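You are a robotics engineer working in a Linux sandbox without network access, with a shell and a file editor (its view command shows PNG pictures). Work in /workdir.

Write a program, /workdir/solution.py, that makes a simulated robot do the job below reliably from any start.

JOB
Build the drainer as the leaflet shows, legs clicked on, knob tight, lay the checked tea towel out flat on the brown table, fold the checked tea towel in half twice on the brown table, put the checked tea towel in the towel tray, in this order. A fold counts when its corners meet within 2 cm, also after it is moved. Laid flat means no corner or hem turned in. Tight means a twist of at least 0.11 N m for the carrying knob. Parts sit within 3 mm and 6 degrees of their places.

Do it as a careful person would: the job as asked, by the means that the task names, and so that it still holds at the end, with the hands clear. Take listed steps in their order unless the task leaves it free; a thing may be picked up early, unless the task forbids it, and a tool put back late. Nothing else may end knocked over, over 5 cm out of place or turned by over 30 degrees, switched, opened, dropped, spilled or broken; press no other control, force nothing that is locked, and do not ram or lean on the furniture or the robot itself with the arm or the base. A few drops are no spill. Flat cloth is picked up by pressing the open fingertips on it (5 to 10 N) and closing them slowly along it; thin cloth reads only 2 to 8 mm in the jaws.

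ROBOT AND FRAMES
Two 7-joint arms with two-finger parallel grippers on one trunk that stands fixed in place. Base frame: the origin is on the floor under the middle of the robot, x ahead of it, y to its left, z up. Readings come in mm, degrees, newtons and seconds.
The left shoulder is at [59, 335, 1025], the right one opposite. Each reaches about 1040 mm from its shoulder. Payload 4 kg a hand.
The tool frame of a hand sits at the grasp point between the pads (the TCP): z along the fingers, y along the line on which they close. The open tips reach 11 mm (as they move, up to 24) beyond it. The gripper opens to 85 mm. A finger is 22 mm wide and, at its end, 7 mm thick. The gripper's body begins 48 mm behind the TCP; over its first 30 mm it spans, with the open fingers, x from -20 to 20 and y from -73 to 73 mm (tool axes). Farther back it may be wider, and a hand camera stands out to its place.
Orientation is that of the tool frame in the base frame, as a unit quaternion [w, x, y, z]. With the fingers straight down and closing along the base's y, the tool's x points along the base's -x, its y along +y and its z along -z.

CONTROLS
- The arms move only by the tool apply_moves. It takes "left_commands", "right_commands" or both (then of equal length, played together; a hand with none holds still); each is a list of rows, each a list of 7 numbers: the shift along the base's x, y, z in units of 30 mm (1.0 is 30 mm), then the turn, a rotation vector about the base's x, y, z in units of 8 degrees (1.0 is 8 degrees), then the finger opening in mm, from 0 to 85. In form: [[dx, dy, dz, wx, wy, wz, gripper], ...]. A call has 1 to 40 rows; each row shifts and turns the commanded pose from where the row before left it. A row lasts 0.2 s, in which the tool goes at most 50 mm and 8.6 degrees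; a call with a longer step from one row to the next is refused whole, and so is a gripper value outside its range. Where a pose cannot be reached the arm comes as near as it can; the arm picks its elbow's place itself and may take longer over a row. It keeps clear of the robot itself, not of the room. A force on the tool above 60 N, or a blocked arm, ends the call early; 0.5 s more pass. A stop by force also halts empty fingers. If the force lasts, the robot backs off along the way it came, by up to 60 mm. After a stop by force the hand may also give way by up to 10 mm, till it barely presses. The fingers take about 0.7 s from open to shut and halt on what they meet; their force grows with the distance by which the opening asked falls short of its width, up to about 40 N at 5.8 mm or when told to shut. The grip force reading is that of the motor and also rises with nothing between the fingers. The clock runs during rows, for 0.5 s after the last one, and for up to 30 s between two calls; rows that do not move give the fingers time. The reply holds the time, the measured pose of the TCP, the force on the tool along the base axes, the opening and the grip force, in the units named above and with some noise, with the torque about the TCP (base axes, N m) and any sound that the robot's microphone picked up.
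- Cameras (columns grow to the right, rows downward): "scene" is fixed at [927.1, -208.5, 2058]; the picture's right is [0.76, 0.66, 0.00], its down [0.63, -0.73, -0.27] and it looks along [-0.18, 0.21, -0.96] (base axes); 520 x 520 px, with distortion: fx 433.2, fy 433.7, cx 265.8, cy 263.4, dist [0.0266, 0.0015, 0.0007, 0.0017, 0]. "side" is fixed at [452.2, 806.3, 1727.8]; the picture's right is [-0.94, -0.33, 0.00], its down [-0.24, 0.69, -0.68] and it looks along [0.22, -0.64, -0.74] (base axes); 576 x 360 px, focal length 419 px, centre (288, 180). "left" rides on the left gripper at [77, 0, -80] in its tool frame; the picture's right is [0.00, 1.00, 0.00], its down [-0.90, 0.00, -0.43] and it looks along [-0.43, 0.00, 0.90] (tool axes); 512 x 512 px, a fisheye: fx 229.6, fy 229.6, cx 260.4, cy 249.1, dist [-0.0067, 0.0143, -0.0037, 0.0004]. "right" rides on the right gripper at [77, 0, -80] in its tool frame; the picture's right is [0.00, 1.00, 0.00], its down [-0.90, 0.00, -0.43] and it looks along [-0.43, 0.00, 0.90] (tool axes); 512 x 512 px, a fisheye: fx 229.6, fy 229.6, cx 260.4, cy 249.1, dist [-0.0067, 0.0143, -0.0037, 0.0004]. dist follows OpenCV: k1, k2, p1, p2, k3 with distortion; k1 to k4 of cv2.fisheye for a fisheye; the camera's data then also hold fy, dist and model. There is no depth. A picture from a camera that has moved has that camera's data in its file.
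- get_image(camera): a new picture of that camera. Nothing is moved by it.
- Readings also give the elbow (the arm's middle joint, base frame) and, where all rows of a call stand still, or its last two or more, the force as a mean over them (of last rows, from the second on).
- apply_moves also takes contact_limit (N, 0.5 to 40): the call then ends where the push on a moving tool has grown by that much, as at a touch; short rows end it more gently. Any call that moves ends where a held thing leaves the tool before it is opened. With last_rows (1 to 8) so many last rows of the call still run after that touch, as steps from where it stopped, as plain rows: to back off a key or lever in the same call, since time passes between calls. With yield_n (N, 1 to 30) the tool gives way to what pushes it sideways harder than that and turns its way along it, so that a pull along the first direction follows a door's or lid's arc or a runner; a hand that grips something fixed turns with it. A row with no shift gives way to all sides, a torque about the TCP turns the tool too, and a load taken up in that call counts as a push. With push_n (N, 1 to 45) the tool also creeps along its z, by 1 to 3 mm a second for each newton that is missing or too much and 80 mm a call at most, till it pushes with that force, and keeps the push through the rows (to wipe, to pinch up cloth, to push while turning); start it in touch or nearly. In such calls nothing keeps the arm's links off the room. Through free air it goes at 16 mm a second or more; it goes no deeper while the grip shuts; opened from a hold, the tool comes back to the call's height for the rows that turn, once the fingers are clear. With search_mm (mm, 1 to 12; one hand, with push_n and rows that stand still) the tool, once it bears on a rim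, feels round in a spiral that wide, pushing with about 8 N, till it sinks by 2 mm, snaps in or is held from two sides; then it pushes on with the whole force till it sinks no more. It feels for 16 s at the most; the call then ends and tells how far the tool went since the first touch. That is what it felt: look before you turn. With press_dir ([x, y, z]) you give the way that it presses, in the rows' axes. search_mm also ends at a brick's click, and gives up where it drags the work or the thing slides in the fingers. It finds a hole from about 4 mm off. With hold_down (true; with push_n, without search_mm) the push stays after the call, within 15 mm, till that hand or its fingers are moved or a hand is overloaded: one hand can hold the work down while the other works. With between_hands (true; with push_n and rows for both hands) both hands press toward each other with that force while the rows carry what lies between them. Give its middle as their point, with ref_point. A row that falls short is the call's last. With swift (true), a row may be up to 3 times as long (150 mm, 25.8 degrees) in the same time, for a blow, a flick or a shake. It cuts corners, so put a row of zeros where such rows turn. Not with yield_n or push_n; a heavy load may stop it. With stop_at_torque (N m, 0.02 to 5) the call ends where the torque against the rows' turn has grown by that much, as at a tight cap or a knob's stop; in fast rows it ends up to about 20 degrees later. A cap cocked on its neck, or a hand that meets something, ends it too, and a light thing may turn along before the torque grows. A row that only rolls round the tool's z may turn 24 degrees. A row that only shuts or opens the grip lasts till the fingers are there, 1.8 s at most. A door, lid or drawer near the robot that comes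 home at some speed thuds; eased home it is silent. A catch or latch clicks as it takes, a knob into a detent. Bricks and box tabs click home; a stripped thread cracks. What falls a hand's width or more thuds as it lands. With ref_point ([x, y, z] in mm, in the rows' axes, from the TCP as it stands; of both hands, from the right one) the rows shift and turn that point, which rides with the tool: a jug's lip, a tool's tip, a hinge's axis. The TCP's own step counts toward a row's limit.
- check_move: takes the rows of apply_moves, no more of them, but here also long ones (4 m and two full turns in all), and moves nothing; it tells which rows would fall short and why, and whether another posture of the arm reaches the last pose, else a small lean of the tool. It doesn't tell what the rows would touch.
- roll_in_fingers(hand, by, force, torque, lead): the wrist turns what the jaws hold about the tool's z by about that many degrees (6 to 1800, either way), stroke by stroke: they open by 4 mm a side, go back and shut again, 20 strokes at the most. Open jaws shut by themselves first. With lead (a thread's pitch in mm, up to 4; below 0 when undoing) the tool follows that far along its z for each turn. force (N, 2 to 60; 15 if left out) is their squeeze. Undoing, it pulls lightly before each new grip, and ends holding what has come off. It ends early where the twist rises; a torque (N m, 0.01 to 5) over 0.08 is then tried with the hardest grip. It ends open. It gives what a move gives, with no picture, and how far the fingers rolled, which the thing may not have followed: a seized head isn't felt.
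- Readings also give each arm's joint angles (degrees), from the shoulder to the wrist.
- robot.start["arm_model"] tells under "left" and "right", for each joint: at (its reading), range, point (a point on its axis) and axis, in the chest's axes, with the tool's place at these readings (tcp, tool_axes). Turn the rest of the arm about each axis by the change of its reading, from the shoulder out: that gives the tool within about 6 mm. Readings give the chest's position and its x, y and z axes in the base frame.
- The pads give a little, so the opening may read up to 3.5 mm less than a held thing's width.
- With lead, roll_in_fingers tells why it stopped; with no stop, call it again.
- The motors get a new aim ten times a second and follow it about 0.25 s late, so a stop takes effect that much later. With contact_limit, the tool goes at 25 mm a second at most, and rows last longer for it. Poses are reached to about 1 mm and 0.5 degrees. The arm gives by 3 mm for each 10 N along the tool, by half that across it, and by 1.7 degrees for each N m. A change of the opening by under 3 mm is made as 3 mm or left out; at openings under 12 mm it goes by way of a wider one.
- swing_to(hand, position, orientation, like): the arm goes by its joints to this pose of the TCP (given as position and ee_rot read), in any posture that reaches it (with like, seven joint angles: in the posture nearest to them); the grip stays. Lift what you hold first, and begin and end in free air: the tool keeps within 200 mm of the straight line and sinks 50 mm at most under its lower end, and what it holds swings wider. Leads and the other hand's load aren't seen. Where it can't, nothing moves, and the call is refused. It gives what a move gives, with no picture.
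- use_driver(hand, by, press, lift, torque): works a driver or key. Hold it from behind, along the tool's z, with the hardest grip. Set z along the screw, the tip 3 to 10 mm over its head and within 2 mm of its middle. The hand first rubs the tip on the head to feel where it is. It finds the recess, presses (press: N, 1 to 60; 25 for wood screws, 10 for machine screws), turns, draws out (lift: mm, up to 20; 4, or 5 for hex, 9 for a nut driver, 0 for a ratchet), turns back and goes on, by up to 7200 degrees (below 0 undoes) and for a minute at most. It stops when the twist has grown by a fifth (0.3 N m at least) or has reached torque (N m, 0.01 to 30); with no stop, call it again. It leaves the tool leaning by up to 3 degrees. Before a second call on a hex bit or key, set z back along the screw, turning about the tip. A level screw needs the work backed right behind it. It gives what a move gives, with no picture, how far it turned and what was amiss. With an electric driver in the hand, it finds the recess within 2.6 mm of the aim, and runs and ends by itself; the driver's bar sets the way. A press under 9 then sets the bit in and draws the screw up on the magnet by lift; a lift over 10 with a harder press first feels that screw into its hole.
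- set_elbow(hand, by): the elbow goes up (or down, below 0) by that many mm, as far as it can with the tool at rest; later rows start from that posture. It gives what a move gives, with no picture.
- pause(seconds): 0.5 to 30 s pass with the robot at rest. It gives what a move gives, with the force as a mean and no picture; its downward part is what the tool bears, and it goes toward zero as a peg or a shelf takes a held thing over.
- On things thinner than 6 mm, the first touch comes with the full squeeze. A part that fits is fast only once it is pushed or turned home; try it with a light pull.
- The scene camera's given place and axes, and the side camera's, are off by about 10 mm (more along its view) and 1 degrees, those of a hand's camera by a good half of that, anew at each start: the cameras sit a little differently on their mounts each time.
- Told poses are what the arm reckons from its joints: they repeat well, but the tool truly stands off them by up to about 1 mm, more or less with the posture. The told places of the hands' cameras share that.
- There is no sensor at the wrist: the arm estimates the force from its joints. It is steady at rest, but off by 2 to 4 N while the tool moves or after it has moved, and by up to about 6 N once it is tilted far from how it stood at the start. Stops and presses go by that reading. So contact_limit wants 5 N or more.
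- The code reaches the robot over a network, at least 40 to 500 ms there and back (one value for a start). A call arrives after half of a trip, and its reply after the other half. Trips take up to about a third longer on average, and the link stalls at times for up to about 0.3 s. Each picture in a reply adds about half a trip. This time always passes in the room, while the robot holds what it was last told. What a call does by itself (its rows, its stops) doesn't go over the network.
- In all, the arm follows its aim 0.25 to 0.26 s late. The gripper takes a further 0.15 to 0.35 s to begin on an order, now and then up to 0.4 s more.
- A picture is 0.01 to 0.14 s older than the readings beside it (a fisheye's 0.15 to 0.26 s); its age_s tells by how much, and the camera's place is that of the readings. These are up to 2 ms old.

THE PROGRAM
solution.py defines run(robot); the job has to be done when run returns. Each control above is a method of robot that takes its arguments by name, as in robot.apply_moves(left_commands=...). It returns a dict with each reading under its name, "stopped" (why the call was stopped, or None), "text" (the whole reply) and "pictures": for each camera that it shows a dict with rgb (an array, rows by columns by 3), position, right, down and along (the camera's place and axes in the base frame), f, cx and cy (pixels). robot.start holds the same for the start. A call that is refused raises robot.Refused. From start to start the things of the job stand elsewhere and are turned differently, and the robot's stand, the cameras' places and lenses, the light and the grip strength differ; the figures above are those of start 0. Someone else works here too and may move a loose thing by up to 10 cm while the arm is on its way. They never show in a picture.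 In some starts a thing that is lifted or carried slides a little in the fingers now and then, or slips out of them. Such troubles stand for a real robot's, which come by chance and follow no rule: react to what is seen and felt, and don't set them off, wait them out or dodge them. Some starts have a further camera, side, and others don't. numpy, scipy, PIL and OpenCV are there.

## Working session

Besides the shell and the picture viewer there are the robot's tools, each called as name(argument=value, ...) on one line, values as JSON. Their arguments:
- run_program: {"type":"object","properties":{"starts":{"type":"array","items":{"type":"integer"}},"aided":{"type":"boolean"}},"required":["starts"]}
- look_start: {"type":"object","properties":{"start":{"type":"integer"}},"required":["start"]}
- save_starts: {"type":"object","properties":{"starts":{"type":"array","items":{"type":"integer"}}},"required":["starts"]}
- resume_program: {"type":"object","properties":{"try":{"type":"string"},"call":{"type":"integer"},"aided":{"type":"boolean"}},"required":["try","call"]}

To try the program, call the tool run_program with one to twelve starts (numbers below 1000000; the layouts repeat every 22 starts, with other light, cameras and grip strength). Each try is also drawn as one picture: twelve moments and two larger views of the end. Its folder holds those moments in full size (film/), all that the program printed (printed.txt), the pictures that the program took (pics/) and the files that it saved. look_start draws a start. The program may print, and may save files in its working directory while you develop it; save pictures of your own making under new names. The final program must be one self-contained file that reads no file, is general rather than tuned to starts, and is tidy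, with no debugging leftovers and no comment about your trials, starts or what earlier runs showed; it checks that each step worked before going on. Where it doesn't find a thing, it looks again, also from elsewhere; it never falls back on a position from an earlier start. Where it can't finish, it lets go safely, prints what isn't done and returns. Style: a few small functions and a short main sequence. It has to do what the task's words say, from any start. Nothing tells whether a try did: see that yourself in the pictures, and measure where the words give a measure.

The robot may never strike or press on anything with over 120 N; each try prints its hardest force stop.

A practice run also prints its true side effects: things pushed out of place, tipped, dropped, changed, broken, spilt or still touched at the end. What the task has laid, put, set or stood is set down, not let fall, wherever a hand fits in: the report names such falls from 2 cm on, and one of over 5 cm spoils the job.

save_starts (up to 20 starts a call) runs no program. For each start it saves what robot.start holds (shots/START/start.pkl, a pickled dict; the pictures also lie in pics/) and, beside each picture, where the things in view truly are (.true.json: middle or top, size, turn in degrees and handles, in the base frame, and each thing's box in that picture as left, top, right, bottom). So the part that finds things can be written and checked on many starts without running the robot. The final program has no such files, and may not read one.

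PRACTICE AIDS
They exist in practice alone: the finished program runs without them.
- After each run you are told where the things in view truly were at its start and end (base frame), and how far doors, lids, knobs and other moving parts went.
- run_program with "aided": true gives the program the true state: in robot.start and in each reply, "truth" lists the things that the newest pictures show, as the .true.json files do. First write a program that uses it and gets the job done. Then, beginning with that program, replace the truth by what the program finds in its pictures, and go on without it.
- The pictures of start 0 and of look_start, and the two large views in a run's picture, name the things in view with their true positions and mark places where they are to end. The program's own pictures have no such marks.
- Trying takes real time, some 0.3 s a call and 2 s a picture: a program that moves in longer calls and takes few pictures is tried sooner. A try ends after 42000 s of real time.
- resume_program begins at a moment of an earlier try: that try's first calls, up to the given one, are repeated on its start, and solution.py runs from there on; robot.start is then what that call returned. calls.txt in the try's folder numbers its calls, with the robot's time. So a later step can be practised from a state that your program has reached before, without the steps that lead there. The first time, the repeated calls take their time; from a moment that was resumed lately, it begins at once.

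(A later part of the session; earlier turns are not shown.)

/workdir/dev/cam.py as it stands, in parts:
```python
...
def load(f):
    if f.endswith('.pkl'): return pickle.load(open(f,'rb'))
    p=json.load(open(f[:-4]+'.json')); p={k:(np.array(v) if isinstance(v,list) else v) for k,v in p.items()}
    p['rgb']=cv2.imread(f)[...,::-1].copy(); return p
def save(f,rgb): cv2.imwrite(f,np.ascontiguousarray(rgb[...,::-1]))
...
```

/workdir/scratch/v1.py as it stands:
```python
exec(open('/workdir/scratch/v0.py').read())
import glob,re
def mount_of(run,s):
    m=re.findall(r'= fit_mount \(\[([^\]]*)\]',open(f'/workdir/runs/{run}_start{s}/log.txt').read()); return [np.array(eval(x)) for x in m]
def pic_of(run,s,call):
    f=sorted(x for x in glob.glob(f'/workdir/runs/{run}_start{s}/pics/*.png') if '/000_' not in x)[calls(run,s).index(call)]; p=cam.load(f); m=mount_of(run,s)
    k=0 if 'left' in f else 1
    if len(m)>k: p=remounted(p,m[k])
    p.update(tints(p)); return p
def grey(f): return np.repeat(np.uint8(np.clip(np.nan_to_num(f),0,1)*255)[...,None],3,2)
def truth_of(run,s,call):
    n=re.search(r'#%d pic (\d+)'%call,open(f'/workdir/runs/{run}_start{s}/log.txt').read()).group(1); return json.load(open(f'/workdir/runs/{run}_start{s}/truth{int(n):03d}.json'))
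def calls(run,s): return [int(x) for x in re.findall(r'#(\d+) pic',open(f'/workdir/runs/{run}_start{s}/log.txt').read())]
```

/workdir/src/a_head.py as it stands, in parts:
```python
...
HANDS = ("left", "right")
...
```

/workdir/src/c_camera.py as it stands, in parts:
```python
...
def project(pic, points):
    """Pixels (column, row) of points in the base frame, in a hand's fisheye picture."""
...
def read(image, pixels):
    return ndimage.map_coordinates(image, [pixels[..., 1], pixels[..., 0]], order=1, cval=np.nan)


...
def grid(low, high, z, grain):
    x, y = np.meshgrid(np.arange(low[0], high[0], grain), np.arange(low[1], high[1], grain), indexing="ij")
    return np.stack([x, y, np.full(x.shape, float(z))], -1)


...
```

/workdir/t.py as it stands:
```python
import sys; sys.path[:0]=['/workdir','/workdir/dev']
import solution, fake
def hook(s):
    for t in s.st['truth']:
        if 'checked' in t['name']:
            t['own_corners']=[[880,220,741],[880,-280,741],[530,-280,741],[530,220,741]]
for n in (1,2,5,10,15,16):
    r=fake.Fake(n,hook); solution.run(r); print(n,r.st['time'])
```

```bash
cd /workdir && cat dev/cloth0.py dev/exp4.py; cat dev/fake.py scratch/t.py; ls dev scratch runs | head -300 | tr '\n' ' '
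```

```text
def redness(pic, G):
    im = ndimage.gaussian_filter(sample(pic, G), (.7, .7, 0)) + 4
    a, b = np.log(im[..., 0] / im[..., 1]), np.log(im[..., 1] / im[..., 2])
    d = a - 1.5 * b
    wood = (a > .15) & (b > .15) & (a < .75) & (np.abs(d + .2) < .4)
    return np.where((a + b > .25) & (im[..., 0] > 45), d - np.median(d[wood]), 0)
def on_cloth(h, xy, heading, lean=0, z=0):
    p = pose_of(h, xy, TABLE + z, heading, unit(heading) * lean, heading)
    return shifted(p, z=11 * np.sin(np.radians(np.linalg.norm(p[4:]))))
def pinch(A, P, w, f=8, tag='', rows=6):
    P = {h: shifted(p, z=3 - tip_loss(w)) for h, p in P.items()}
    A.move({h: [shifted(A.aim[h], z=max(0, 815 - A.aim[h][2])), shifted(p, z=70), shifted(p, z=20), shifted(p, z=6), p] for h, p in P.items()}, opening=w)
    A.fingers(list(P), [w] * 3 + list(np.linspace(w, 0, rows + 1)[1:]) + [0], **(dict(push_n=f, press_dir=[0, 0, -1]) if f else {}))
    A.move({h: shifted(A.aim[h], z=20) for h in P}, step=10)
    log(tag, 't', A.reply['time'], 'w', w, 'f', f, [(h[0], np.int32(p[:2]).tolist(), np.int32(p[3:]).tolist(), A.width(h)) for h, p in P.items()], (A.reply['stopped'] or '')[:60])
    return [A.width(h) for h in P]
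def let_go(A, hands, w):
    A.fingers(hands, [w])
    A.move({h: [shifted(A.aim[h], z=15), shifted(A.aim[h], z=70)] for h in hands}, step=30)
def slide(A, spots, dx, top, f=6, w=85):
    P = {h: pose_of(h, xy, top + 2 - tip_loss(w)) for h, xy in spots.items()}
    A.move({h: [shifted(p, z=70), shifted(p, z=15), p] for h, p in P.items()}, opening=w)
    A.play({h: [(shifted(A.aim[h], x=dx * s), w) for s in (0, 0, .1, .25, .4, .55, .7, .85, 1, 1)] for h in P}, push_n=f, press_dir=[0, 0, -1])
    show(A, 'slid', list(P))
    A.move({h: [shifted(A.aim[h], z=15), shifted(A.aim[h], z=90)] for h in P}, step=30)
def by_faces(A, h, y, top, lean=75, beta=0, edge=500):
    s, c = np.sin(np.radians(lean)), np.cos(np.radians(lean)); u = unit(beta); tip = np.array([edge - 4 - 11 * abs(u[1]), y])
    def at(w, back=0, z=0): return pose_of(h, tip + u * (tip_loss(w) * s + w / 2 * c - back), (TABLE + top) / 2 + z, beta + 90, u * lean)
    A.move({h: [at(85, 30, 120), at(85, 85, 0), at(85, 40, -5), at(85, 0, -5)]}, opening=85); show(A, 'faces at', [h])
    log(A.reply[h + '_joint angles'], A.reply[h + '_elbow'])
    A.play({h: [(at(w), w) for w in (70, 55, 40, 25, 10, 0, 0)]}); show(A, 'faces shut', [h])
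def spread_of(E): return None if E is None else np.array([np.linalg.norm(E[i] - E[j]) for i in range(4) for j in range(i)])
def towel_mask(pics, z):
    G = grid((440, -560), (1100, 560), z, 2)
    m = np.where(G[..., 1] > -20, redness(pics[0], G), redness(pics[1], G)) > .42
    m = cv2.morphologyEx(cv2.morphologyEx(m.astype(np.uint8), cv2.MORPH_OPEN, disc(1)), cv2.MORPH_CLOSE, disc(7))
    lab, n = ndimage.label(ndimage.binary_fill_holes(m))
    return G[..., :2], lab == 1 + np.argmax(ndimage.sum(m, lab, range(1, n + 1)))
def look(A, name, z=742):
    A.move({h: [shifted(A.aim[h], z=max(0, 840 - A.aim[h][2])), pose_of(h, (594, SIDE[h] * 150 - 20), 996, 0, (10, 0))] for h in HANDS}, opening=85)
    return (*towel_mask([snap(A, h, name + h) for h in HANDS], z), towel(A, name))
def carry(A, y, end=33):
    h = 'right'; by_faces(A, h, y, 748); snap(A, 'scene', 's3')
    def at(xy, z, lean, b): return pose_of(h, xy, z, b + 90, unit(b) * lean)
    D = np.array([590, -488]); u = unit(end)
    A.move({h: [at((520, y), 800, 68, 0), at((600, y), 950, 45, 0), at((700, -150), 1090, 40, 15), at(D + u * 260, 1090, 45, end)]}, step=30)
    A.fingers([h], [0] * 2); show(A, 'hang', [h]); towel(A, 'carry hang'); snap(A, 'scene', 's4')
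    A.move({h: [at(D + u * 255, 1035, 45, end), at(D + u * 205, 960, 42, end), at(D + u * 50, 795, 30, end), at(D, 758, 24, end)]}, step=25); show(A, 'in tray', [h]); towel(A, 'in tray')
    let_go(A, [h], 26)
    A.move({h: pose_of(h, (594, -420), 996, 0, (10, 0))}, opening=85); snap(A, h, 'end'); log('end spread', spread_of(towel(A, 'end')))
def gather(A, h, p, w, f, tag):
    p = shifted(p, z=5 - tip_loss(w))
    A.move({h: [shifted(p, z=8), p]}, opening=w)
    A.fingers([h], [w] * 2 + list(np.linspace(w, 0, 9)[1:]) + [0], push_n=f, press_dir=[0, 0, -1])
    log(tag, w, f, 'width', A.width(h), A.reply[h + '_finger_force']); towel(A, tag); snap(A, h, tag)
def fold_two(A, mid, head, stages, f, sweep=40, y=-60):
    h = 'right'; p = on_cloth(h, mid, head)
    A.move({'left': pose_of('left', (470, 380), 1010, 0, (10, 0)), h: shifted(p, z=60)}, opening=stages[0])
    for k, w in enumerate(stages):
        if k: A.play({h: [(shifted(A.aim[h], z=z), o) for z, o in ((8, 0), (8, 20), (8, w))]})
        gather(A, h, p, w, f, 'g%d' % k)
    def at(x, y, z, head=90): return pose_of(h, (x, y), z, head, towards=0)
    A.move({h: [at(*mid, 880, head), at(*mid, 1020, head)]}, step=30); towel(A, 'f2 hang'); log('w', A.width(h))
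    A.move({h: at(460, y, 1020)}, step=30, turn=6); A.fingers([h], [0] * 2); towel(A, 'f2 hang')
    A.move({h: [at(460, y, 870), at(530, y, 800), at(715, y, 765), at(735, y, 753)]}, step=25); towel(A, 'laid')
    A.fingers([h], [22]); p = A.aim[h]
    A.move({h: [shifted(p, z=18), shifted(p, x=sweep, z=26), shifted(p, x=sweep, z=70)]}, step=15)
def twist(A, h, a, b, by, top, f=10, w=85):
    p = pose_of(h, a, top + 2 - tip_loss(w), -by / 2); q = p + np.array([*(b - a), 0, by, 0, 0])
    A.move({h: [shifted(p, z=70), shifted(p, z=15), p]}, opening=w); p = A.aim[h].copy()
    A.play({h: [(p + (q - p) * [1, 1, 0, 1, 0, 0] * s, w) for s in (0, 0, *np.linspace(.05, 1, 12), 1)]}, push_n=f, press_dir=[0, 0, -1]); show(A, 'twisted', [h])
    A.move({h: [shifted(A.aim[h], z=15), shifted(A.aim[h], z=90)]}, step=30)
def run(robot):
    A = Arms(robot)
    fold_two(A, np.array([622, -22.5]), 0, (50, 70), 12)
    XY, mask, C = look(A, 'f2', 746); log('fold2 spread', spread_of(C))
    A.move({'left': pose_of('left', (520, 380), 1010, 0, (10, 0))})
    D = C[:, :2].mean(0); a = D + [90, 80]
    twist(A, 'right', a, a + [470, -100] - D, 0, 748); C = towel(A, 'slid'); log('spread', spread_of(C))
    carry(A, C[:, 1].mean() + 24)
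"""kinematic stand-in robot to catch syntax/limit errors before a real run"""
import pickle, json, numpy as np, copy
from scipy.spatial.transform import Rotation as Rot
class Fake:
    class Refused(Exception): pass
    def __init__(s,n,hook=None):
        s.start=pickle.load(open(f'/workdir/shots/{n}/start.pkl','rb')); s.start['truth']=json.load(open(f'/workdir/shots/{n}/pics/000_scene.true.json'))['things']
        s.st={k:v for k,v in s.start.items() if k!='pictures'}; s.st['pictures']={}; s.hook=hook; s.worst=0
    def apply_moves(s,**k):
        st=s.st=copy.deepcopy(s.st); n=0
        for h,sg in(('left',1),('right',-1)):
            rows=k.get(h+'_commands')
            if not rows: continue
            assert len(rows)<=40; n=len(rows)
            p=np.array(st[h+'_position']); q=st[h+'_ee_rot']; R=Rot.from_quat([*q[1:],q[0]]); m=3 if k.get('swift') else 1
            for r in rows:
                r=np.array(r); w=r[3:6]*8
                pure=np.linalg.norm(r[:3])<1e-6 and np.linalg.norm(np.cross(w,R.apply([0,0,1])))<0.3
                assert np.linalg.norm(r[:3])*30<=50*m and np.linalg.norm(w)<=max(8.6*m,24*pure) and 0<=r[6]<=85,(h,r)
                p=p+r[:3]*30; R=Rot.from_rotvec(w,degrees=True)*R
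                st[h+'_joint angles'][6]+=sg*(w@R.apply([0,0,1]))
                d=np.linalg.norm(p-R.apply([0,0,309.5])-[59,335*sg,1025])
                if d>725 or d<262: print('  far',h,p.round(),round(d),'t',round(st['time'],1))
            q=R.as_quat(); st[h+'_position']=list(p); st[h+'_ee_rot']=[q[3],*q[:3]]; st[h+'_width']=max(rows[-1][6],2)
        st['time']+=n*.2+.8; return st
    def get_image(s,camera):
        if s.hook: s.hook(s)
        return dict(pictures={camera:s.start['pictures'][camera]},truth=s.st['truth'],stopped=None,text='')
    def set_elbow(s,**k): return s.st
import sys; sys.path[:0]=['/workdir','/workdir/dev']
import solution as S, fake, numpy as np, json
class F(fake.Fake):
    def tip(s,h='left'):
        q=s.st[h+'_ee_rot']; R=S.Rotation.from_quat([*q[1:],q[0]]); return np.array(s.st[h+'_position'])+R.apply([0,0,24]),R
    def apply_moves(s,**k):
        st=super().apply_moves(**k); st['text']='heard: snap' if 'push_n' in k else ''; st['stopped']=None
        if 'contact_limit' in k: st['left_position'][2]+=10; st['stopped']='touch'
        if 'left_commands' in k:
            p,_=s.tip()
            if k['left_commands'][-1][6]==0:
                if s.held is None:
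                    s.held=next((t for t in s.T if np.linalg.norm(t[1][:2]-p[:2])<9 and p[2]<740+t[0].height and t[1][2]<745),None)
                    if np.linalg.norm(s.plate[:2]-p[:2])<5 and p[2]<760: s.held=[S.Part('p',0,0,11,0,0,0),s.plate]
                if s.held: st['left_width']=2*s.held[0].radius
            elif s.held: s.held[1][:2]=p[:2]; s.held=None
        return st
    def pause(s,**k): s.st['time']+=1; return s.st
    def roll_in_fingers(s,**k): s.held[1][:2]=s.tip()[0][:2]; s.held=None; return dict(s.st,stopped='torque',left_width=41)
    def get_image(s,camera):
        p,R=s.tip(camera); return dict(pictures={camera:dict(s.start['pictures'][camera],position=p+R.apply([77,0,-104]))},truth=[],stopped=None,text='')
K={'drainer leg':S.LEG,'carrying knob':S.KNOB,'cutlery cup':S.CUP,'marker ring':S.RING}
for n in map(int,sys.argv[1:]):
    r=F(n); T=r.start['truth']; r.held=None
    r.T=[[K[t['name']],np.array([*t['centre'][:2],740.,0,0,0])] for t in T if t['name'] in K]
    g=lambda nm,z:[np.array([*t['centre'][:2],z,S.wrap(t['yaw'],90),0,0.]) for t in T if t['name']==nm][0]
    r.plate=g('hole plate',746); base=g('drainer base',756)
    S.tints=lambda p:{}; S.contrast=lambda *a:1; S.fit_mount=lambda *a:(np.zeros(6),1)
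    S.standing=lambda pic:[(k,p.copy()) for k,p in r.T if np.linalg.norm(p[:2]-pic['position'][:2])<270]
    S.lying=lambda pic,sl:np.r_[{'base':base,'plate':r.plate,'tray':np.array([695,-420,0,0.])}[sl.name][:2],sl.top,0 if sl is S.TRAY else base[3] if sl is not S.PLATE else r.plate[3],0,0]
    S.fit=lambda pic,th,pl,*a:(np.array(pl,float),1)
    print(n,end=' '); S.run(r)
dev: base0.py cam.py cloth0.py dbg.py exp1.py exp2.py exp3.py exp4.py exp5.py exp6.py fake.py mont.py trace.py  runs: 003_start0 004_start0 005_start0 006_start0 007_start0 008_start1 008_start2 008_start3 008_start4 008_start5 008_start6 009_start1 009_start10 009_start11 009_start13 009_start15 009_start16 009_start2 009_start3 009_start5 009_start6 010_start0 010_start1 010_start13 010_start14 010_start15 010_start16 010_start19 010_start2 010_start3 010_start5 010_start6 011_start0 011_start1 011_start13 011_start14 011_start15 011_start16 011_start19 011_start2 011_start3 011_start5 011_start6 012_start0 013_start19 014_start19 015_start19 016_start19 017_start19 018_start19 019_start19 020_start100 020_start101 020_start102 020_start103 020_start104 020_start105 020_start106 020_start107 020_start108 020_start109 020_start110 020_start111  scratch: a.py a0.pkl a1.pkl a2.pkl a3.pkl cal.py carryhang.pkl clr.py col.py end.pkl f1.pkl f1hang.pkl f1held_left.pkl f1held_right.pkl f1held_side.pkl f1left.pkl f1right.pkl f2.pkl f2hang.pkl f2left.pkl f2right.pkl faces.pkl feat.py g0.pkl g1.pkl h.py hang100.pkl hang101.pkl hang103.pkl hang123.pkl hang96.pkl held.pkl inhand.py log.txt m.py mounts.pk o0.pkl o0_left.pkl o0_right.pkl o0left.pkl o0right.pkl o1.pkl o1_left.pkl o1_right.pkl o1left.pkl o1right.pkl o2_left.pkl o2_right.pkl o2left.pkl o2right.pkl o3_left.pkl o3_right.pkl ov.py s0.pkl s1.pkl s2.pkl s3.pkl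 s3a.pkl s4.pkl s5.pkl scan.py show.py st.py t.py tray.py truth001.json truth002.json truth003.json truth004.json truth005.json truth006.json truth007.json truth008.json truth009.json truth010.json truth011.json truth012.json truth013.json truth014.json truth015.json truth016.json truth017.json truth018.json truth019.json truth020.json truth021.json truth022.json truth023.json truth024.json truth025.json truth026.json truth027.json truth028.json truth029.json truth030.json truth031.json truth032.json truth033.json truth034.json truth035.json truth036.json truth037.json truth038.json truth039.json truth040.json truth041.json truth042.json truth043.json truth044.json truth045.json truth046.json truth047.json truth048.json truth049.json truth050.json truth051.json truth052.json truth053.json truth054.json truth055.json truth056.json truth057.json truth058.json truth059.json truth060.json truth061.json truth062.json truth063.json truth064.json truth065.json truth066.json truth067.json truth068.json truth069.json truth070.json truth071.json truth072.json truth073.json truth074.json truth075.json truth076.json truth077.json truth078.json truth079.json truth080.json truth081.json truth082.json truth083.json truth084.json truth085.json truth086.json truth087.json truth088.json truth089.json truth090.json truth091.json truth092.json truth093.json truth094.json truth095.json truth096.json truth097.json truth098.json truth099.json truth100.json truth101.json truth102.json truth103.json truth104.json truth105.json truth106.json truth107.json truth108.json truth109.json truth110.json truth111.json truth112.json truth113.json truth114.json truth115.json truth116.json truth117.json truth118.json truth119.json truth120.json truth121.json truth122.json truth123.json truth124.json truth125.json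 truth126.json truth127.json truth128.json truth129.json truth130.json truth131.json truth132.json truth133.json truth134.json truth135.json truth136.json truth137.json truth138.json truth139.json truth140.json truth141.json truth142.json truth143.json truth144.json truth145.json truth146.json truth147.json truth148.json truth149.json truth150.json truth151.json truth152.json truth153.json truth154.json 
```

```bash
cd /workdir && ls runs/011_start19 runs/019_start19 runs/010_start0 | tr '\n' ' '; cat dev/cam.py dev/mont.py scratch/v0.py; for s in 0 1 2 3 5 6 13 14 15 16 19; do echo "== $s"; grep -E "^(o0|o1|o2|f1 t|f2 t|c3|flap|corners|gap|fold)" runs/011_start$s/log.txt | cut -c1-220; done
```

```text
runs/010_start0: calls.txt film film.png log.txt o0left.pkl o0right.pkl o1left.pkl o1right.pkl o2left.pkl o2right.pkl o3left.pkl o3right.pkl o4left.pkl o4right.pkl pics printed.txt solution.py  runs/011_start19: calls.txt carryhang.pkl end.pkl f1left.pkl f1right.pkl f2hang.pkl f2left.pkl f2right.pkl film film.png held.pkl log.txt o1left.pkl o1right.pkl o2left.pkl o2right.pkl pics printed.txt solution.py  runs/019_start19: calls.txt end.pkl f2left.pkl f2right.pkl film film.png g0.pkl g1.pkl log.txt pics printed.txt s3.pkl s4.pkl solution.py import numpy as np, cv2, pickle, json
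def project(pic,P):
    P=np.asarray(P,float); d=P-np.asarray(pic['position'],float)
    x=d@np.asarray(pic['right']); y=d@np.asarray(pic['down']); z=d@np.asarray(pic['along'])
    k=pic.get('dist'); fy=pic.get('fy',pic['f'])
    if pic.get('model')=='fisheye':
        r=np.hypot(x,y)+1e-9; t=np.arctan2(r,z); t2=t*t
        s=t*(1+t2*(k[0]+t2*(k[1]+t2*(k[2]+t2*k[3]))))/r
        u,v=x*s,y*s
    else:
        u,v=x/z,y/z
        if k is not None:
            r2=u*u+v*v; g=1+r2*(k[0]+r2*(k[1]+r2*k[4]))
            u,v=u*g+2*k[2]*u*v+k[3]*(r2+2*u*u), v*g+k[2]*(r2+2*v*v)+2*k[3]*u*v
    return np.stack([pic['f']*u+pic['cx'],fy*v+pic['cy']],-1)
def rays(pic,uv):
    uv=np.asarray(uv,float); u=(uv[...,0]-pic['cx'])/pic['f']; v=(uv[...,1]-pic['cy'])/pic.get('fy',pic['f']); k=pic.get('dist')
    if pic.get('model')=='fisheye':
        rd=np.hypot(u,v)+1e-9; t=rd.copy()
        for _ in range(8):
            t2=t*t; t=rd/(1+t2*(k[0]+t2*(k[1]+t2*(k[2]+t2*k[3]))))
        x,y,z=np.sin(t)*u/rd,np.sin(t)*v/rd,np.cos(t)
    else:
        x,y=u.copy(),v.copy()
        if k is not None:
            for _ in range(8):
                r2=x*x+y*y; g=1+r2*(k[0]+r2*(k[1]+r2*k[4]))
                x,y=(u-2*k[2]*x*y-k[3]*(r2+2*x*x))/g,(v-k[2]*(r2+2*y*y)-2*k[3]*x*y)/g
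        z=np.ones_like(x)
    d=x[...,None]*np.asarray(pic['right'])+y[...,None]*np.asarray(pic['down'])+z[...,None]*np.asarray(pic['along'])
    return d/np.linalg.norm(d,axis=-1,keepdims=True)
def on_plane(pic,uv,z):
    d=rays(pic,uv); p=np.asarray(pic['position'],float)
    return p+d*((z-p[2])/d[...,2])[...,None]
def planeview(pic,o,ax,ay,W,H):
    g=np.asarray(o,float)+np.arange(W)[None,:,None]*np.asarray(ax,float)+np.arange(H)[:,None,None]*np.asarray(ay,float)
    m=project(pic,g).astype(np.float32)
    return cv2.remap(pic['rgb'],m[...,0],m[...,1],cv2.INTER_CUBIC)
def look_at(pic,P,half,N=400):
    """pinhole view at P, upright, half-width 'half' mm"""
    P=np.asarray(P,float); a=P-pic['position']; a/=np.linalg.norm(a)
    r=np.cross(a,[0,0,1.]); r/=np.linalg.norm(r); d=np.cross(a,r); s=2*half/N
    return planeview(pic,P-r*half-d*half,r*s,d*s,N,N)
def load(f):
    if f.endswith('.pkl'): return pickle.load(open(f,'rb'))
    p=json.load(open(f[:-4]+'.json')); p={k:(np.array(v) if isinstance(v,list) else v) for k,v in p.items()}
    p['rgb']=cv2.imread(f)[...,::-1].copy(); return p
def save(f,rgb): cv2.imwrite(f,np.ascontiguousarray(rgb[...,::-1]))
def triang(obs):
    A=np.zeros((3,3));b=np.zeros(3)
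    for pic,uv in obs:
        d=rays(pic,uv);M=np.eye(3)-np.outer(d,d);A+=M;b+=M@pic['position']
    return np.linalg.solve(A,b)
import sys,cv2,numpy as np
# usage: mont.py out cols scale files...
out,cols,sc=sys.argv[1],int(sys.argv[2]),float(sys.argv[3]); fs=sys.argv[4:]
ims=[]
for f in fs:
    im=cv2.imread(f); im=cv2.resize(im,None,fx=sc,fy=sc,interpolation=cv2.INTER_CUBIC if sc>1 else cv2.INTER_AREA)
    cv2.putText(im,'/'.join(f.split('/')[-2:])[:-4][-34:],(3,14),0,0.45,(0,255,255),1); ims.append(im)
H=max(i.shape[0] for i in ims); W=max(i.shape[1] for i in ims)
ims=[cv2.copyMakeBorder(i,0,H-i.shape[0],0,W-i.shape[1],0) for i in ims]
while len(ims)%cols: ims.append(np.zeros((H,W,3),np.uint8))
cv2.imwrite(out,np.vstack([np.hstack(ims[i:i+cols]) for i in range(0,len(ims),cols)]))
import sys; sys.path[:0]=['/workdir/dev']
import cam,json,numpy as np,cv2,time
exec(''.join(open('/workdir/src/'+f).read() for f in('a_head.py','b_motion.py','c_camera.py','d_sight.py')))
def things(s): return [t for t in json.load(open(f'/workdir/shots/{s}/pics/000_scene.true.json'))['things'] if 'centre' in t]
== 0
c3 t 73.9 w 32 f 8 [('l', [794, 104], [165, 19, -5], 3.2)] 
flap t 87.5 w 32 f 8 [('r', [792, -75], [-215, 22, -16], 2.4)] 
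gap 425.4 [2.8, 2.4]
o1 t 109.8 [[769, 194, 741], [695, -298, 741], [493, -247, 579], [489, 240, 650]] open 0.66 top 758.0
corners t 119.6 w 32 f 8 [('l', [750, 162], [174, 11, -1], 2.4), ('r', [692, -268], [-185, 11, -1], 2.4)] 
gap 426.8 [2.4, 2.4]
o2 t 140.9 [[891, 234, 741], [883, -277, 741], [514, -271, 741], [524, 242, 741]] open 0.98 top 757.0
fold1 t 152.7 w 36 f 8 [('l', [707, 224], [88, 0, 0], 2.4), ('r', [698, -260], [-91, 0, 0], 2.4)] 
f1 t 166.7 [[538, 239, 741], [539, -278, 741], [535, -279, 743], [534, 237, 742]] open 0.5 top 759.0
fold1 err [[-4.0, -2.0, 1.0], [-4.0, -1.0, 2.0]]
fold2 t 183.8 w 60 f 8 [('r', [627, -20], [-179, 0, 0], 6.4)] 
f2 t 201.7 [[534, -230, 744], [536, -227, 743], [536, -231, 741], [534, -231, 746]] open 0.25 top 755.0
fold2 spread [3.7, 3.7, 4.5, 2.2, 5.4, 5.4]
== 1
c3 t 60.9 w 32 f 8 [('l', [794, 104], [165, 19, -5], 1.9)] 
flap t 75.5 w 32 f 8 [('r', [795, -110], [-215, 18, -13], 3.4)] 
gap 351.9 [1.5, 2.7]
== 2
c3 t 58.9 w 32 f 8 [('l', [794, 104], [165, 19, -5], 2.1)] 
flap t 68.4 w 32 f 8 [('r', [785, -75], [-165, 12, 3], 0.0)] 
flap again t 84.0 w 40 f 4 [('r', [781, -22], [-135, 12, 12], 3.1)] 
gap 418.6 [2.1, 2.1]
o1 t 106.7 [[777, 229, 741], [757, -263, 741], [503, -266, 650], [496, 235, 649]] open 0.76 top 745.0
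corners t 120.8 w 32 f 8 [('l', [762, 192], [180, 12, 0], 2.3), ('r', [746, -250], [-180, 12, 0], 4.8)] 
gap 428.8 [2.3, 2.1]
o2 t 143.4 [[890, 244, 741], [907, -266, 741], [543, -290, 741], [521, 224, 741]] open 0.99 top 750.0
fold1 t 155.2 w 36 f 8 [('l', [706, 216], [92, 0, 0], 2.3), ('r', [724, -260], [-87, 0, 0], 2.1)] 
f1 t 170.4 [[539, 235, 741], [540, -275, 750], [551, -290, 743], [533, 226, 743]] open 0.51 top 760.0
fold1 err [[-6.0, -9.0, 2.0], [11.0, -15.0, -7.0]]
fold2 t 183.2 w 50 f 8 [('r', [631, -24], [-178, 0, 0], 3.6)] 
f2 t 202.2 [[533, -242, 745], [535, -239, 741], [540, -247, 741], [536, -243, 747]] open 0.25 top 755.0
fold2 spread [5.4, 9.5, 9.4, 3.7, 7.3, 8.2]
== 3
c3 t 52.7 w 32 f 8 [('l', [794, 104], [165, 19, -5], 1.9)] 
flap t 61.8 w 36 f 0 [('r', [781, -22], [-135, 12, 12], 2.4)] 
gap 410.8 [1.9, 1.9]
o1 t 83.8 [[780, 245, 741], [772, -270, 741], [492, -242, 648], [484, 242, 656]] open 0.79 top 746.0
corners t 97.3 w 32 f 8 [('l', [758, 210], [180, 12, 0], 5.3), ('r', [766, -238], [-180, 12, 0], 3.1)] 
gap 427.0 [1.9, 3.1]
o2 t 118.6 [[907, 233, 741], [880, -278, 741], [509, -256, 744], [538, 257, 741]] open 0.99 top 746.0
fold1 t 129.6 w 36 f 8 [('l', [721, 231], [86, 0, 0], 2.4), ('r', [695, -253], [-93, 0, 0], 2.4)] 
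f1 t 143.0 [[539, 236, 741], [538, -280, 741], [533, -278, 746], [533, 236, 743]] open 0.51 top 753.0
fold1 err [[-6.0, 0.0, 2.0], [-5.0, 2.0, 5.0]]
fold2 t 154.5 w 60 f 8 [('r', [626, -21], [-180, 0, 0], 10.3)] 
f2 t 172.8 [[456, -130, 699], [660, -95, 741], [526, -188, 741], [544, -220, 745]] open 0.24 top 778.0
fold2 spread [211.2, 100.1, 163.1, 134.0, 170.6, 36.9]
== 5
c3 t 56.3 w 32 f 8 [('l', [794, 104], [165, 19, -5], 2.0)] 
flap t 75.2 w 50 f 0 [('r', [768, -7], [-135, 11, 11], 2.4)] 
gap 428.1 [2.0, 2.0]
o1 t 97.0 [[776, 235, 741], [767, -274, 741], [482, -265, 685], [494, 232, 648]] open 0.75 top 795.0
corners t 111.8 w 32 f 8 [('l', [764, 198], [180, 12, 0], 1.5), ('r', [766, -242], [-180, 12, 0], 2.4)] 
gap 428.2 [1.5, 2.4]
o2 t 133.3 [[902, 234, 741], [886, -258, 741], [540, -266, 741], [535, 229, 741]] open 0.88 top 794.0
fold1 t 144.1 w 40 f 8 [('l', [718, 219], [89, 0, 0], 2.4), ('r', [713, -250], [-90, 0, 0], 2.4)] 
f1 t 158.3 [[548, 245, 741], [522, -256, 741], [552, -273, 741], [538, 230, 743]] open 0.47 top 798.0
fold1 err [[-10.0, -15.0, 2.0], [30.0, -17.0, 0.0]]
fold2 t 172.7 w 70 f 8 [('r', [630, -14], [-180, 0, 0], 4.3)] 
fold2 spread None
== 6
c3 t 54.9 w 32 f 8 [('l', [794, 104], [165, 19, -5], 1.9)] 
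flap t 65.0 w 60 f 0 [('r', [772, -11], [-135, 11, 11], 4.0)] 
gap 423.6 [1.6, 2.5]
o1 t 88.1 [[783, 241, 741], [776, -274, 741], [485, -265, 655], [484, 238, 659]] open 0.8 top 746.0
corners t 103.0 w 36 f 8 [('l', [782, 210], [178, 11, 0], 1.9), ('r', [766, -244], [-181, 11, 0], 7.1)] 
gap 520.0 [1.9, 0.0]
o2 t 126.7 [[875, 277, 741], [500, 183, 661], [485, 136, 526], [527, 188, 741]] open 0.27 top 766.0
== 13
c3 t 53.0 w 32 f 8 [('l', [794, 104], [165, 19, -5], 1.9)] 
flap t 62.4 w 36 f 8 [('r', [781, -22], [-135, 12, 12], 1.9)] 
gap 425.1 [1.9, 1.9]
o1 t 86.3 [[778, 233, 741], [766, -276, 741], [491, -263, 647], [487, 239, 653]] open 0.76 top 746.0
corners t 101.6 w 32 f 8 [('l', [772, 214], [178, 11, 0], 1.5), ('r', [750, -248], [-181, 11, 0], 0.0)] 
corners t 124.4 w 40 f 8 [('l', [762, 202], [178, 11, 0], 1.9), ('r', [742, -238], [-181, 11, 0], 1.9)] 
gap 428.3 [1.9, 1.9]
o2 t 145.9 [[882, 234, 741], [907, -278, 741], [539, -296, 744], [511, 218, 741]] open 0.99 top 748.0
fold1 t 162.3 w 36 f 8 [('l', [697, 212], [92, 0, 0], 2.2), ('r', [722, -273], [-87, 0, 0], 2.2)] 
f1 t 176.6 [[538, 239, 741], [536, -276, 741], [531, -276, 745], [534, 237, 742]] open 0.5 top 753.0
fold1 err [[-4.0, -2.0, 1.0], [-5.0, 0.0, 4.0]]
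fold2 t 190.5 w 50 f 8 [('r', [625, -19], [-180, 0, 0], 1.9)] 
fold2 t 207.6 w 80 f 12 [('r', [625, -19], [-180, 0, 0], 3.3)] 
f2 t 226.7 [[550, -242, 743], [553, -239, 741], [569, -247, 741], [563, -249, 746]] open 0.26 top 769.0
fold2 spread [4.7, 19.7, 17.9, 15.1, 15.0, 8.1]
== 14
flap t 56.5 w 32 f 8 [('r', [815, -95], [-210, 24, -13], 3.2)] 
o0 t 68.2 [[687, -131, 741], [750, -270, 741], [529, -188, 743], [723, 17, 747]] open 0.2 top 803.0
corners t 85.7 w 32 f 8 [('l', [614, -106], [189, 11, 1], 2.9), ('r', [556, -202], [-170, 11, 1], 2.3)] 
gap 207.5 [2.0, 2.0]
o1 t 106.0 [[850, 64, 741], [778, -148, 741], [489, -137, 677], [666, 106, 741]] open 0.53 top 769.0
corners t 123.7 w 32 f 8 [('l', [822, 38], [150, 19, -10], 4.0), ('r', [780, -136], [-210, 11, -6], 1.6)] 
gap 519.0 [0.0, 1.6]
o2 t 152.5 [[645, -276, 741], [862, -296, 741], [557, -288, 769], [451, -144, 650]] open 0.36 top 784.0
== 15
c3 t 58.4 w 32 f 8 [('l', [794, 104], [165, 19, -5], 6.8)] 
flap t 73.0 w 32 f 8 [('r', [805, -85], [-210, 22, -12], 2.1)] 
o0 t 83.4 [[791, -18, 741], [798, -181, 741], [613, -225, 741], [531, 191, 765]] open 0.44 top 799.0
corners t 96.7 w 32 f 8 [('l', [564, 144], [182, 11, 0], 2.9), ('r', [580, -216], [-177, 11, 0], 2.9)] 
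gap 367.8 [2.9, 2.9]
o1 t 115.0 [[765, 239, 741], [736, -271, 741], [493, -204, 623], [465, 190, 645]] open 0.73 top 771.0
corners t 128.7 w 32 f 8 [('l', [750, 204], [184, 11, 0], 2.5), ('r', [722, -232], [-175, 11, 0], 2.1)] 
gap 426.1 [2.5, 2.1]
o2 t 149.4 [[892, 231, 741], [890, -281, 742], [528, -286, 741], [519, 226, 741]] open 0.99 top 748.0
fold1 t 160.4 w 40 f 8 [('l', [705, 214], [90, 0, 0], 2.5), ('r', [708, -269], [-89, 0, 0], 2.5)] 
f1 t 173.9 [[539, 238, 741], [538, -277, 741], [534, -277, 743], [534, 237, 742]] open 0.5 top 753.0
fold1 err [[-5.0, -1.0, 1.0], [-4.0, 0.0, 2.0]]
fold2 t 191.4 w 70 f 8 [('r', [627, -19], [-180, 0, 0], 4.8)] 
f2 t 210.5 [[510, -205, 741], [545, -229, 742], [558, -246, 741], [543, -234, 744]] open 0.25 top 775.0
fold2 spread [42.4, 63.1, 21.4, 44.0, 5.7, 19.4]
== 16
c3 t 58.6 w 32 f 8 [('l', [794, 104], [165, 19, -5], 2.1)] 
flap t 73.5 w 40 f 0 [('r', [775, -24], [-170, 14, 2], 2.9)] 
gap 431.4 [2.1, 2.3]
o1 t 94.8 [[776, 242, 741], [764, -273, 741], [486, -260, 646], [479, 244, 664]] open 0.77 top 754.0
corners t 108.1 w 32 f 8 [('l', [764, 214], [179, 11, 0], 6.0), ('r', [758, -246], [-180, 11, 0], 1.6)] 
gap 446.5 [1.6, 1.6]
o2 t 129.8 [[890, 231, 742], [881, -280, 742], [514, -272, 741], [520, 241, 741]] open 0.99 top 748.0
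fold1 t 141.2 w 36 f 8 [('l', [704, 222], [89, 0, 0], 2.3), ('r', [697, -262], [-90, 0, 0], 2.3)] 
f1 t 155.4 [[540, 235, 741], [538, -279, 741], [533, -278, 742], [534, 236, 743]] open 0.5 top 752.0
fold1 err [[-6.0, 1.0, 2.0], [-5.0, 1.0, 1.0]]
fold2 t 172.3 w 60 f 8 [('r', [627, -21], [-180, 0, 0], 2.9)] 
f2 t 190.4 [[459, -124, 709], [470, -71, 744], [551, -196, 741], [542, -185, 744]] open 0.23 top 780.0
fold2 spread [64.5, 121.1, 149.0, 108.8, 134.8, 14.5]
== 19
c3 t 55.1 w 32 f 8 [('l', [794, 104], [165, 19, -5], 2.1)] 
flap t 64.4 w 32 f 8 [('r', [785, -75], [-165, 12, 3], 1.3)] 
gap 436.0 [1.6, 0.8]
o1 t 86.0 [[767, 198, 741], [706, -270, 741], [557, -207, 741], [484, 221, 642]] open 0.66 top 779.0
corners t 94.2 w 32 f 8 [('l', [752, 170], [177, 11, 0], 2.3), ('r', [708, -236], [-182, 11, 0], 2.3)] 
gap 426.9 [2.3, 2.3]
o2 t 115.2 [[889, 234, 741], [879, -281, 741], [512, -275, 743], [518, 239, 741]] open 0.99 top 751.0
fold1 t 130.3 w 36 f 8 [('l', [703, 222], [89, 0, 0], 2.3), ('r', [695, -264], [-90, 0, 0], 2.3)] 
f1 t 144.6 [[540, 236, 741], [537, -281, 741], [535, -280, 744], [534, 235, 743]] open 0.51 top 753.0
fold1 err [[-6.0, -1.0, 2.0], [-2.0, 1.0, 3.0]]
fold2 t 156.0 w 60 f 8 [('r', [627, -22], [-180, 0, 0], 9.1)] 
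f2 t 174.3 [[443, -169, 722], [608, -108, 741], [529, -186, 741], [533, -179, 749]] open 0.21 top 779.0
fold2 spread [176.9, 89.7, 111.0, 94.5, 103.6, 11.4]
```

```bash
cd /workdir/scratch && cat > c0.py <<'E'
exec(open('/workdir/scratch/v1.py').read())
def pv(pics,z=742,s=1.5,lo=(440,-340),hi=(1000,320)):
    G=grid(lo,hi,z,s)[::-1,::-1]
    out=[]
    for p in pics:
        m=project(p,G).astype(np.float32); out.append(cv2.remap(p['rgb'],m[...,0],m[...,1],cv2.INTER_CUBIC))
    return np.where((G[...,1]>-20)[...,None],out[0],out[-1])
def two(run,s,name): return [cam.load(f'/workdir/runs/{run}_start{s}/{name}{h}.pkl') for h in HANDS]
E
cat > a.py <<'E'
exec(open('c0.py').read())
rows=[]
for s in (0,5,19):
    rows.append(np.hstack([pv(two('011',s,n)) for n in ('o1','o2','f1')]))
cam.save('/workdir/v/m.png',np.vstack(rows))
p=two('011',0,'o2'); print([x['position'] for x in p])
E
python3 a.py
```

```text
[array([ 653.3,  129.5, 1110.5]), array([ 652.8, -171.6, 1110.5])]
```

View /workdir/v/m.png

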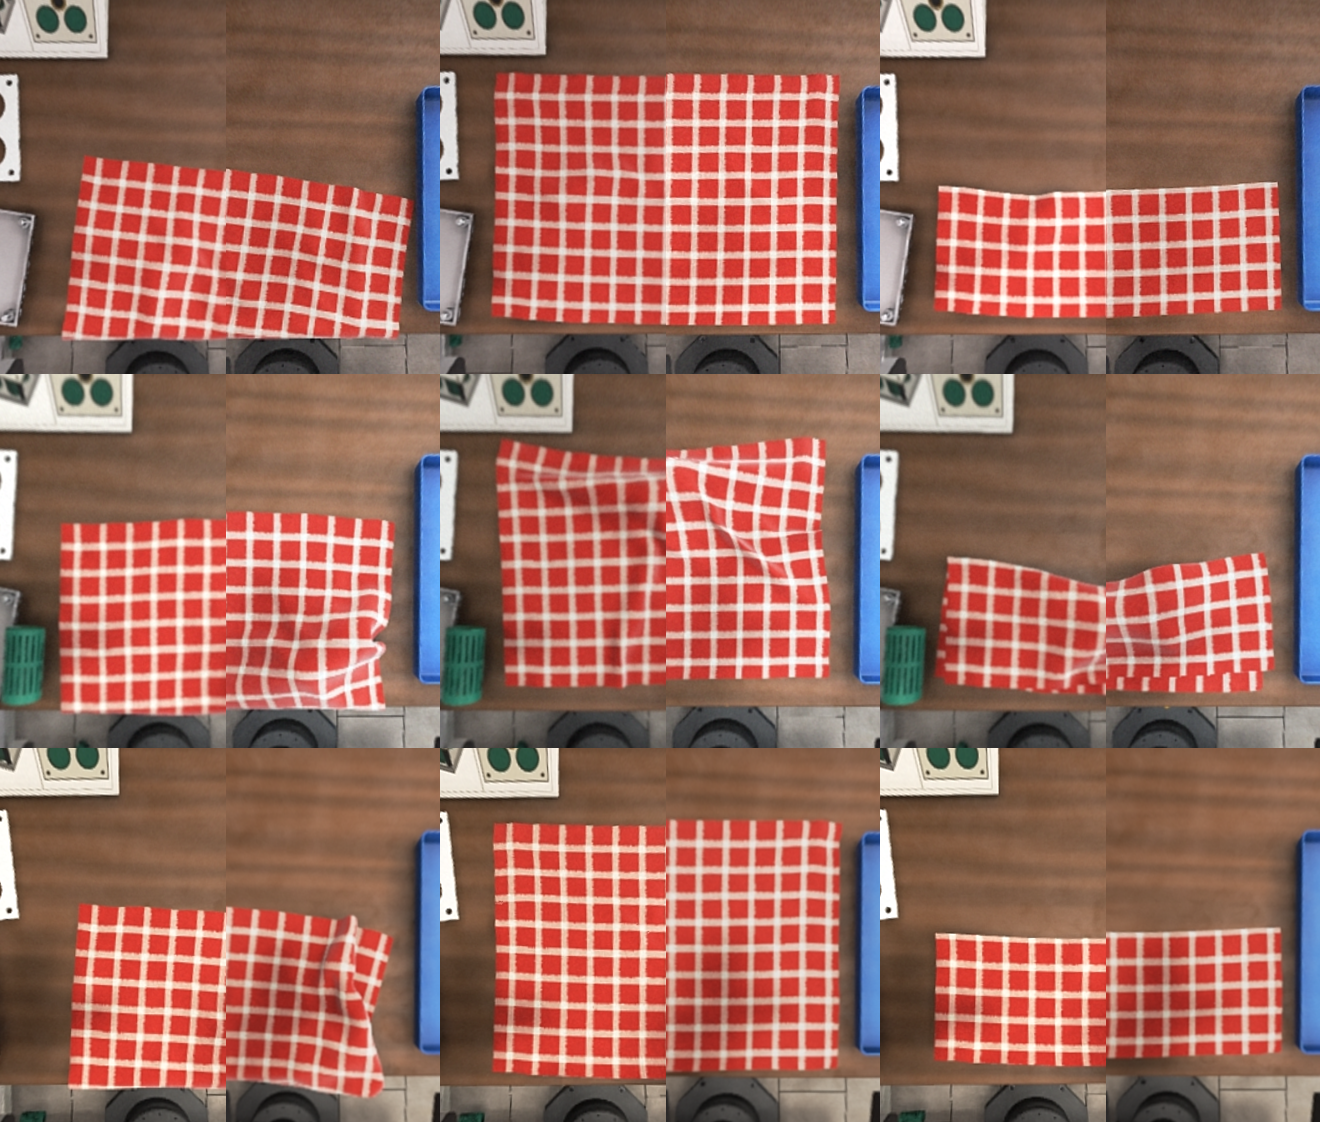

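```bash
cd /workdir/scratch && cat > a.py <<'E'
exec(open('c0.py').read())
rows=[]
ps=two('010',0,'o0'); print([x['position'] for x in ps])
a=[pv([p],z,0.8,(680,-240),(960,200)) for p in ps for z in (742,)]
ps=two('010',5,'o0')
b=[pv([p],z,0.8,(680,-240),(960,200)) for p in ps for z in (742,)]
cam.save('/workdir/v/m.png',np.vstack([np.hstack(a),np.hstack(b)]))
for s in (0,5,9,14):
  for t in json.load(open(f'/workdir/shots/{s}/pics/000_scene.true.json'))['things']:
    if 'checked' in t['name']: print(t)
E
python3 a.py; grep -E "^o0" ../runs/010_start{0,5}/log.txt
```

```text
[array([ 653.6,  130.1, 1110.7]), array([ 653.8, -171. , 1111.2])]
{'name': 'checked tea towel', 'centre': [820.0, -42.0, 759.0], 'corners': [[782.0, 147.0, 746.0], [770.0, -156.0, 769.0], [840.0, -179.0, 753.0], [877.0, 93.0, 745.0]], 'top_z': 797.0, 'own_corners': [[788.0, -34.0, 741.0], [814.0, -189.0, 741.0], [760.0, 1.0, 767.0], [782.0, 147.0, 746.0]], 'lies_open': 0.17, 'box': [237, 271, 318, 364]}
{'name': 'checked tea towel', 'centre': [820.0, -42.0, 759.0], 'corners': [[782.0, 147.0, 746.0], [770.0, -156.0, 769.0], [840.0, -179.0, 753.0], [877.0, 93.0, 745.0]], 'top_z': 797.0, 'own_corners': [[788.0, -34.0, 741.0], [814.0, -189.0, 741.0], [760.0, 1.0, 767.0], [782.0, 147.0, 746.0]], 'lies_open': 0.17, 'box': [224, 200, 337, 259]}
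{'name': 'checked tea towel', 'centre': [820.0, -42.0, 759.0], 'corners': [[782.0, 147.0, 746.0], [770.0, -156.0, 769.0], [840.0, -179.0, 753.0], [877.0, 93.0, 745.0]], 'top_z': 797.0, 'own_corners': [[788.0, -34.0, 741.0], [814.0, -189.0, 741.0], [760.0, 1.0, 767.0], [782.0, 147.0, 746.0]], 'lies_open': 0.17, 'box': [209, 205, 313, 252]}
{'name': 'checked tea towel', 'centre': [820.0, -42.0, 759.0], 'corners': [[782.0, 147.0, 746.0], [770.0, -156.0, 769.0], [840.0, -179.0, 753.0], [877.0, 93.0, 745.0]], 'top_z': 797.0, 'own_corners': [[788.0, -34.0, 741.0], [814.0, -189.0, 741.0], [760.0, 1.0, 767.0], [782.0, 147.0, 746.0]], 'lies_open': 0.17, 'box': [231, 208, 345, 272]}
../runs/010_start0/log.txt:o0 t 54.0 [[788.0, -34.0, 741.0], [814.0, -189.0, 741.0], [760.0, 1.0, 767.0], [782.0, 147.0, 746.0]] open 0.2 top 797.0 
../runs/010_start5/log.txt:o0 t 37.4 [[788.0, -34.0, 741.0], [814.0, -189.0, 741.0], [760.0, 1.0, 767.0], [782.0, 147.0, 746.0]] open 0.2 top 797.0 
```

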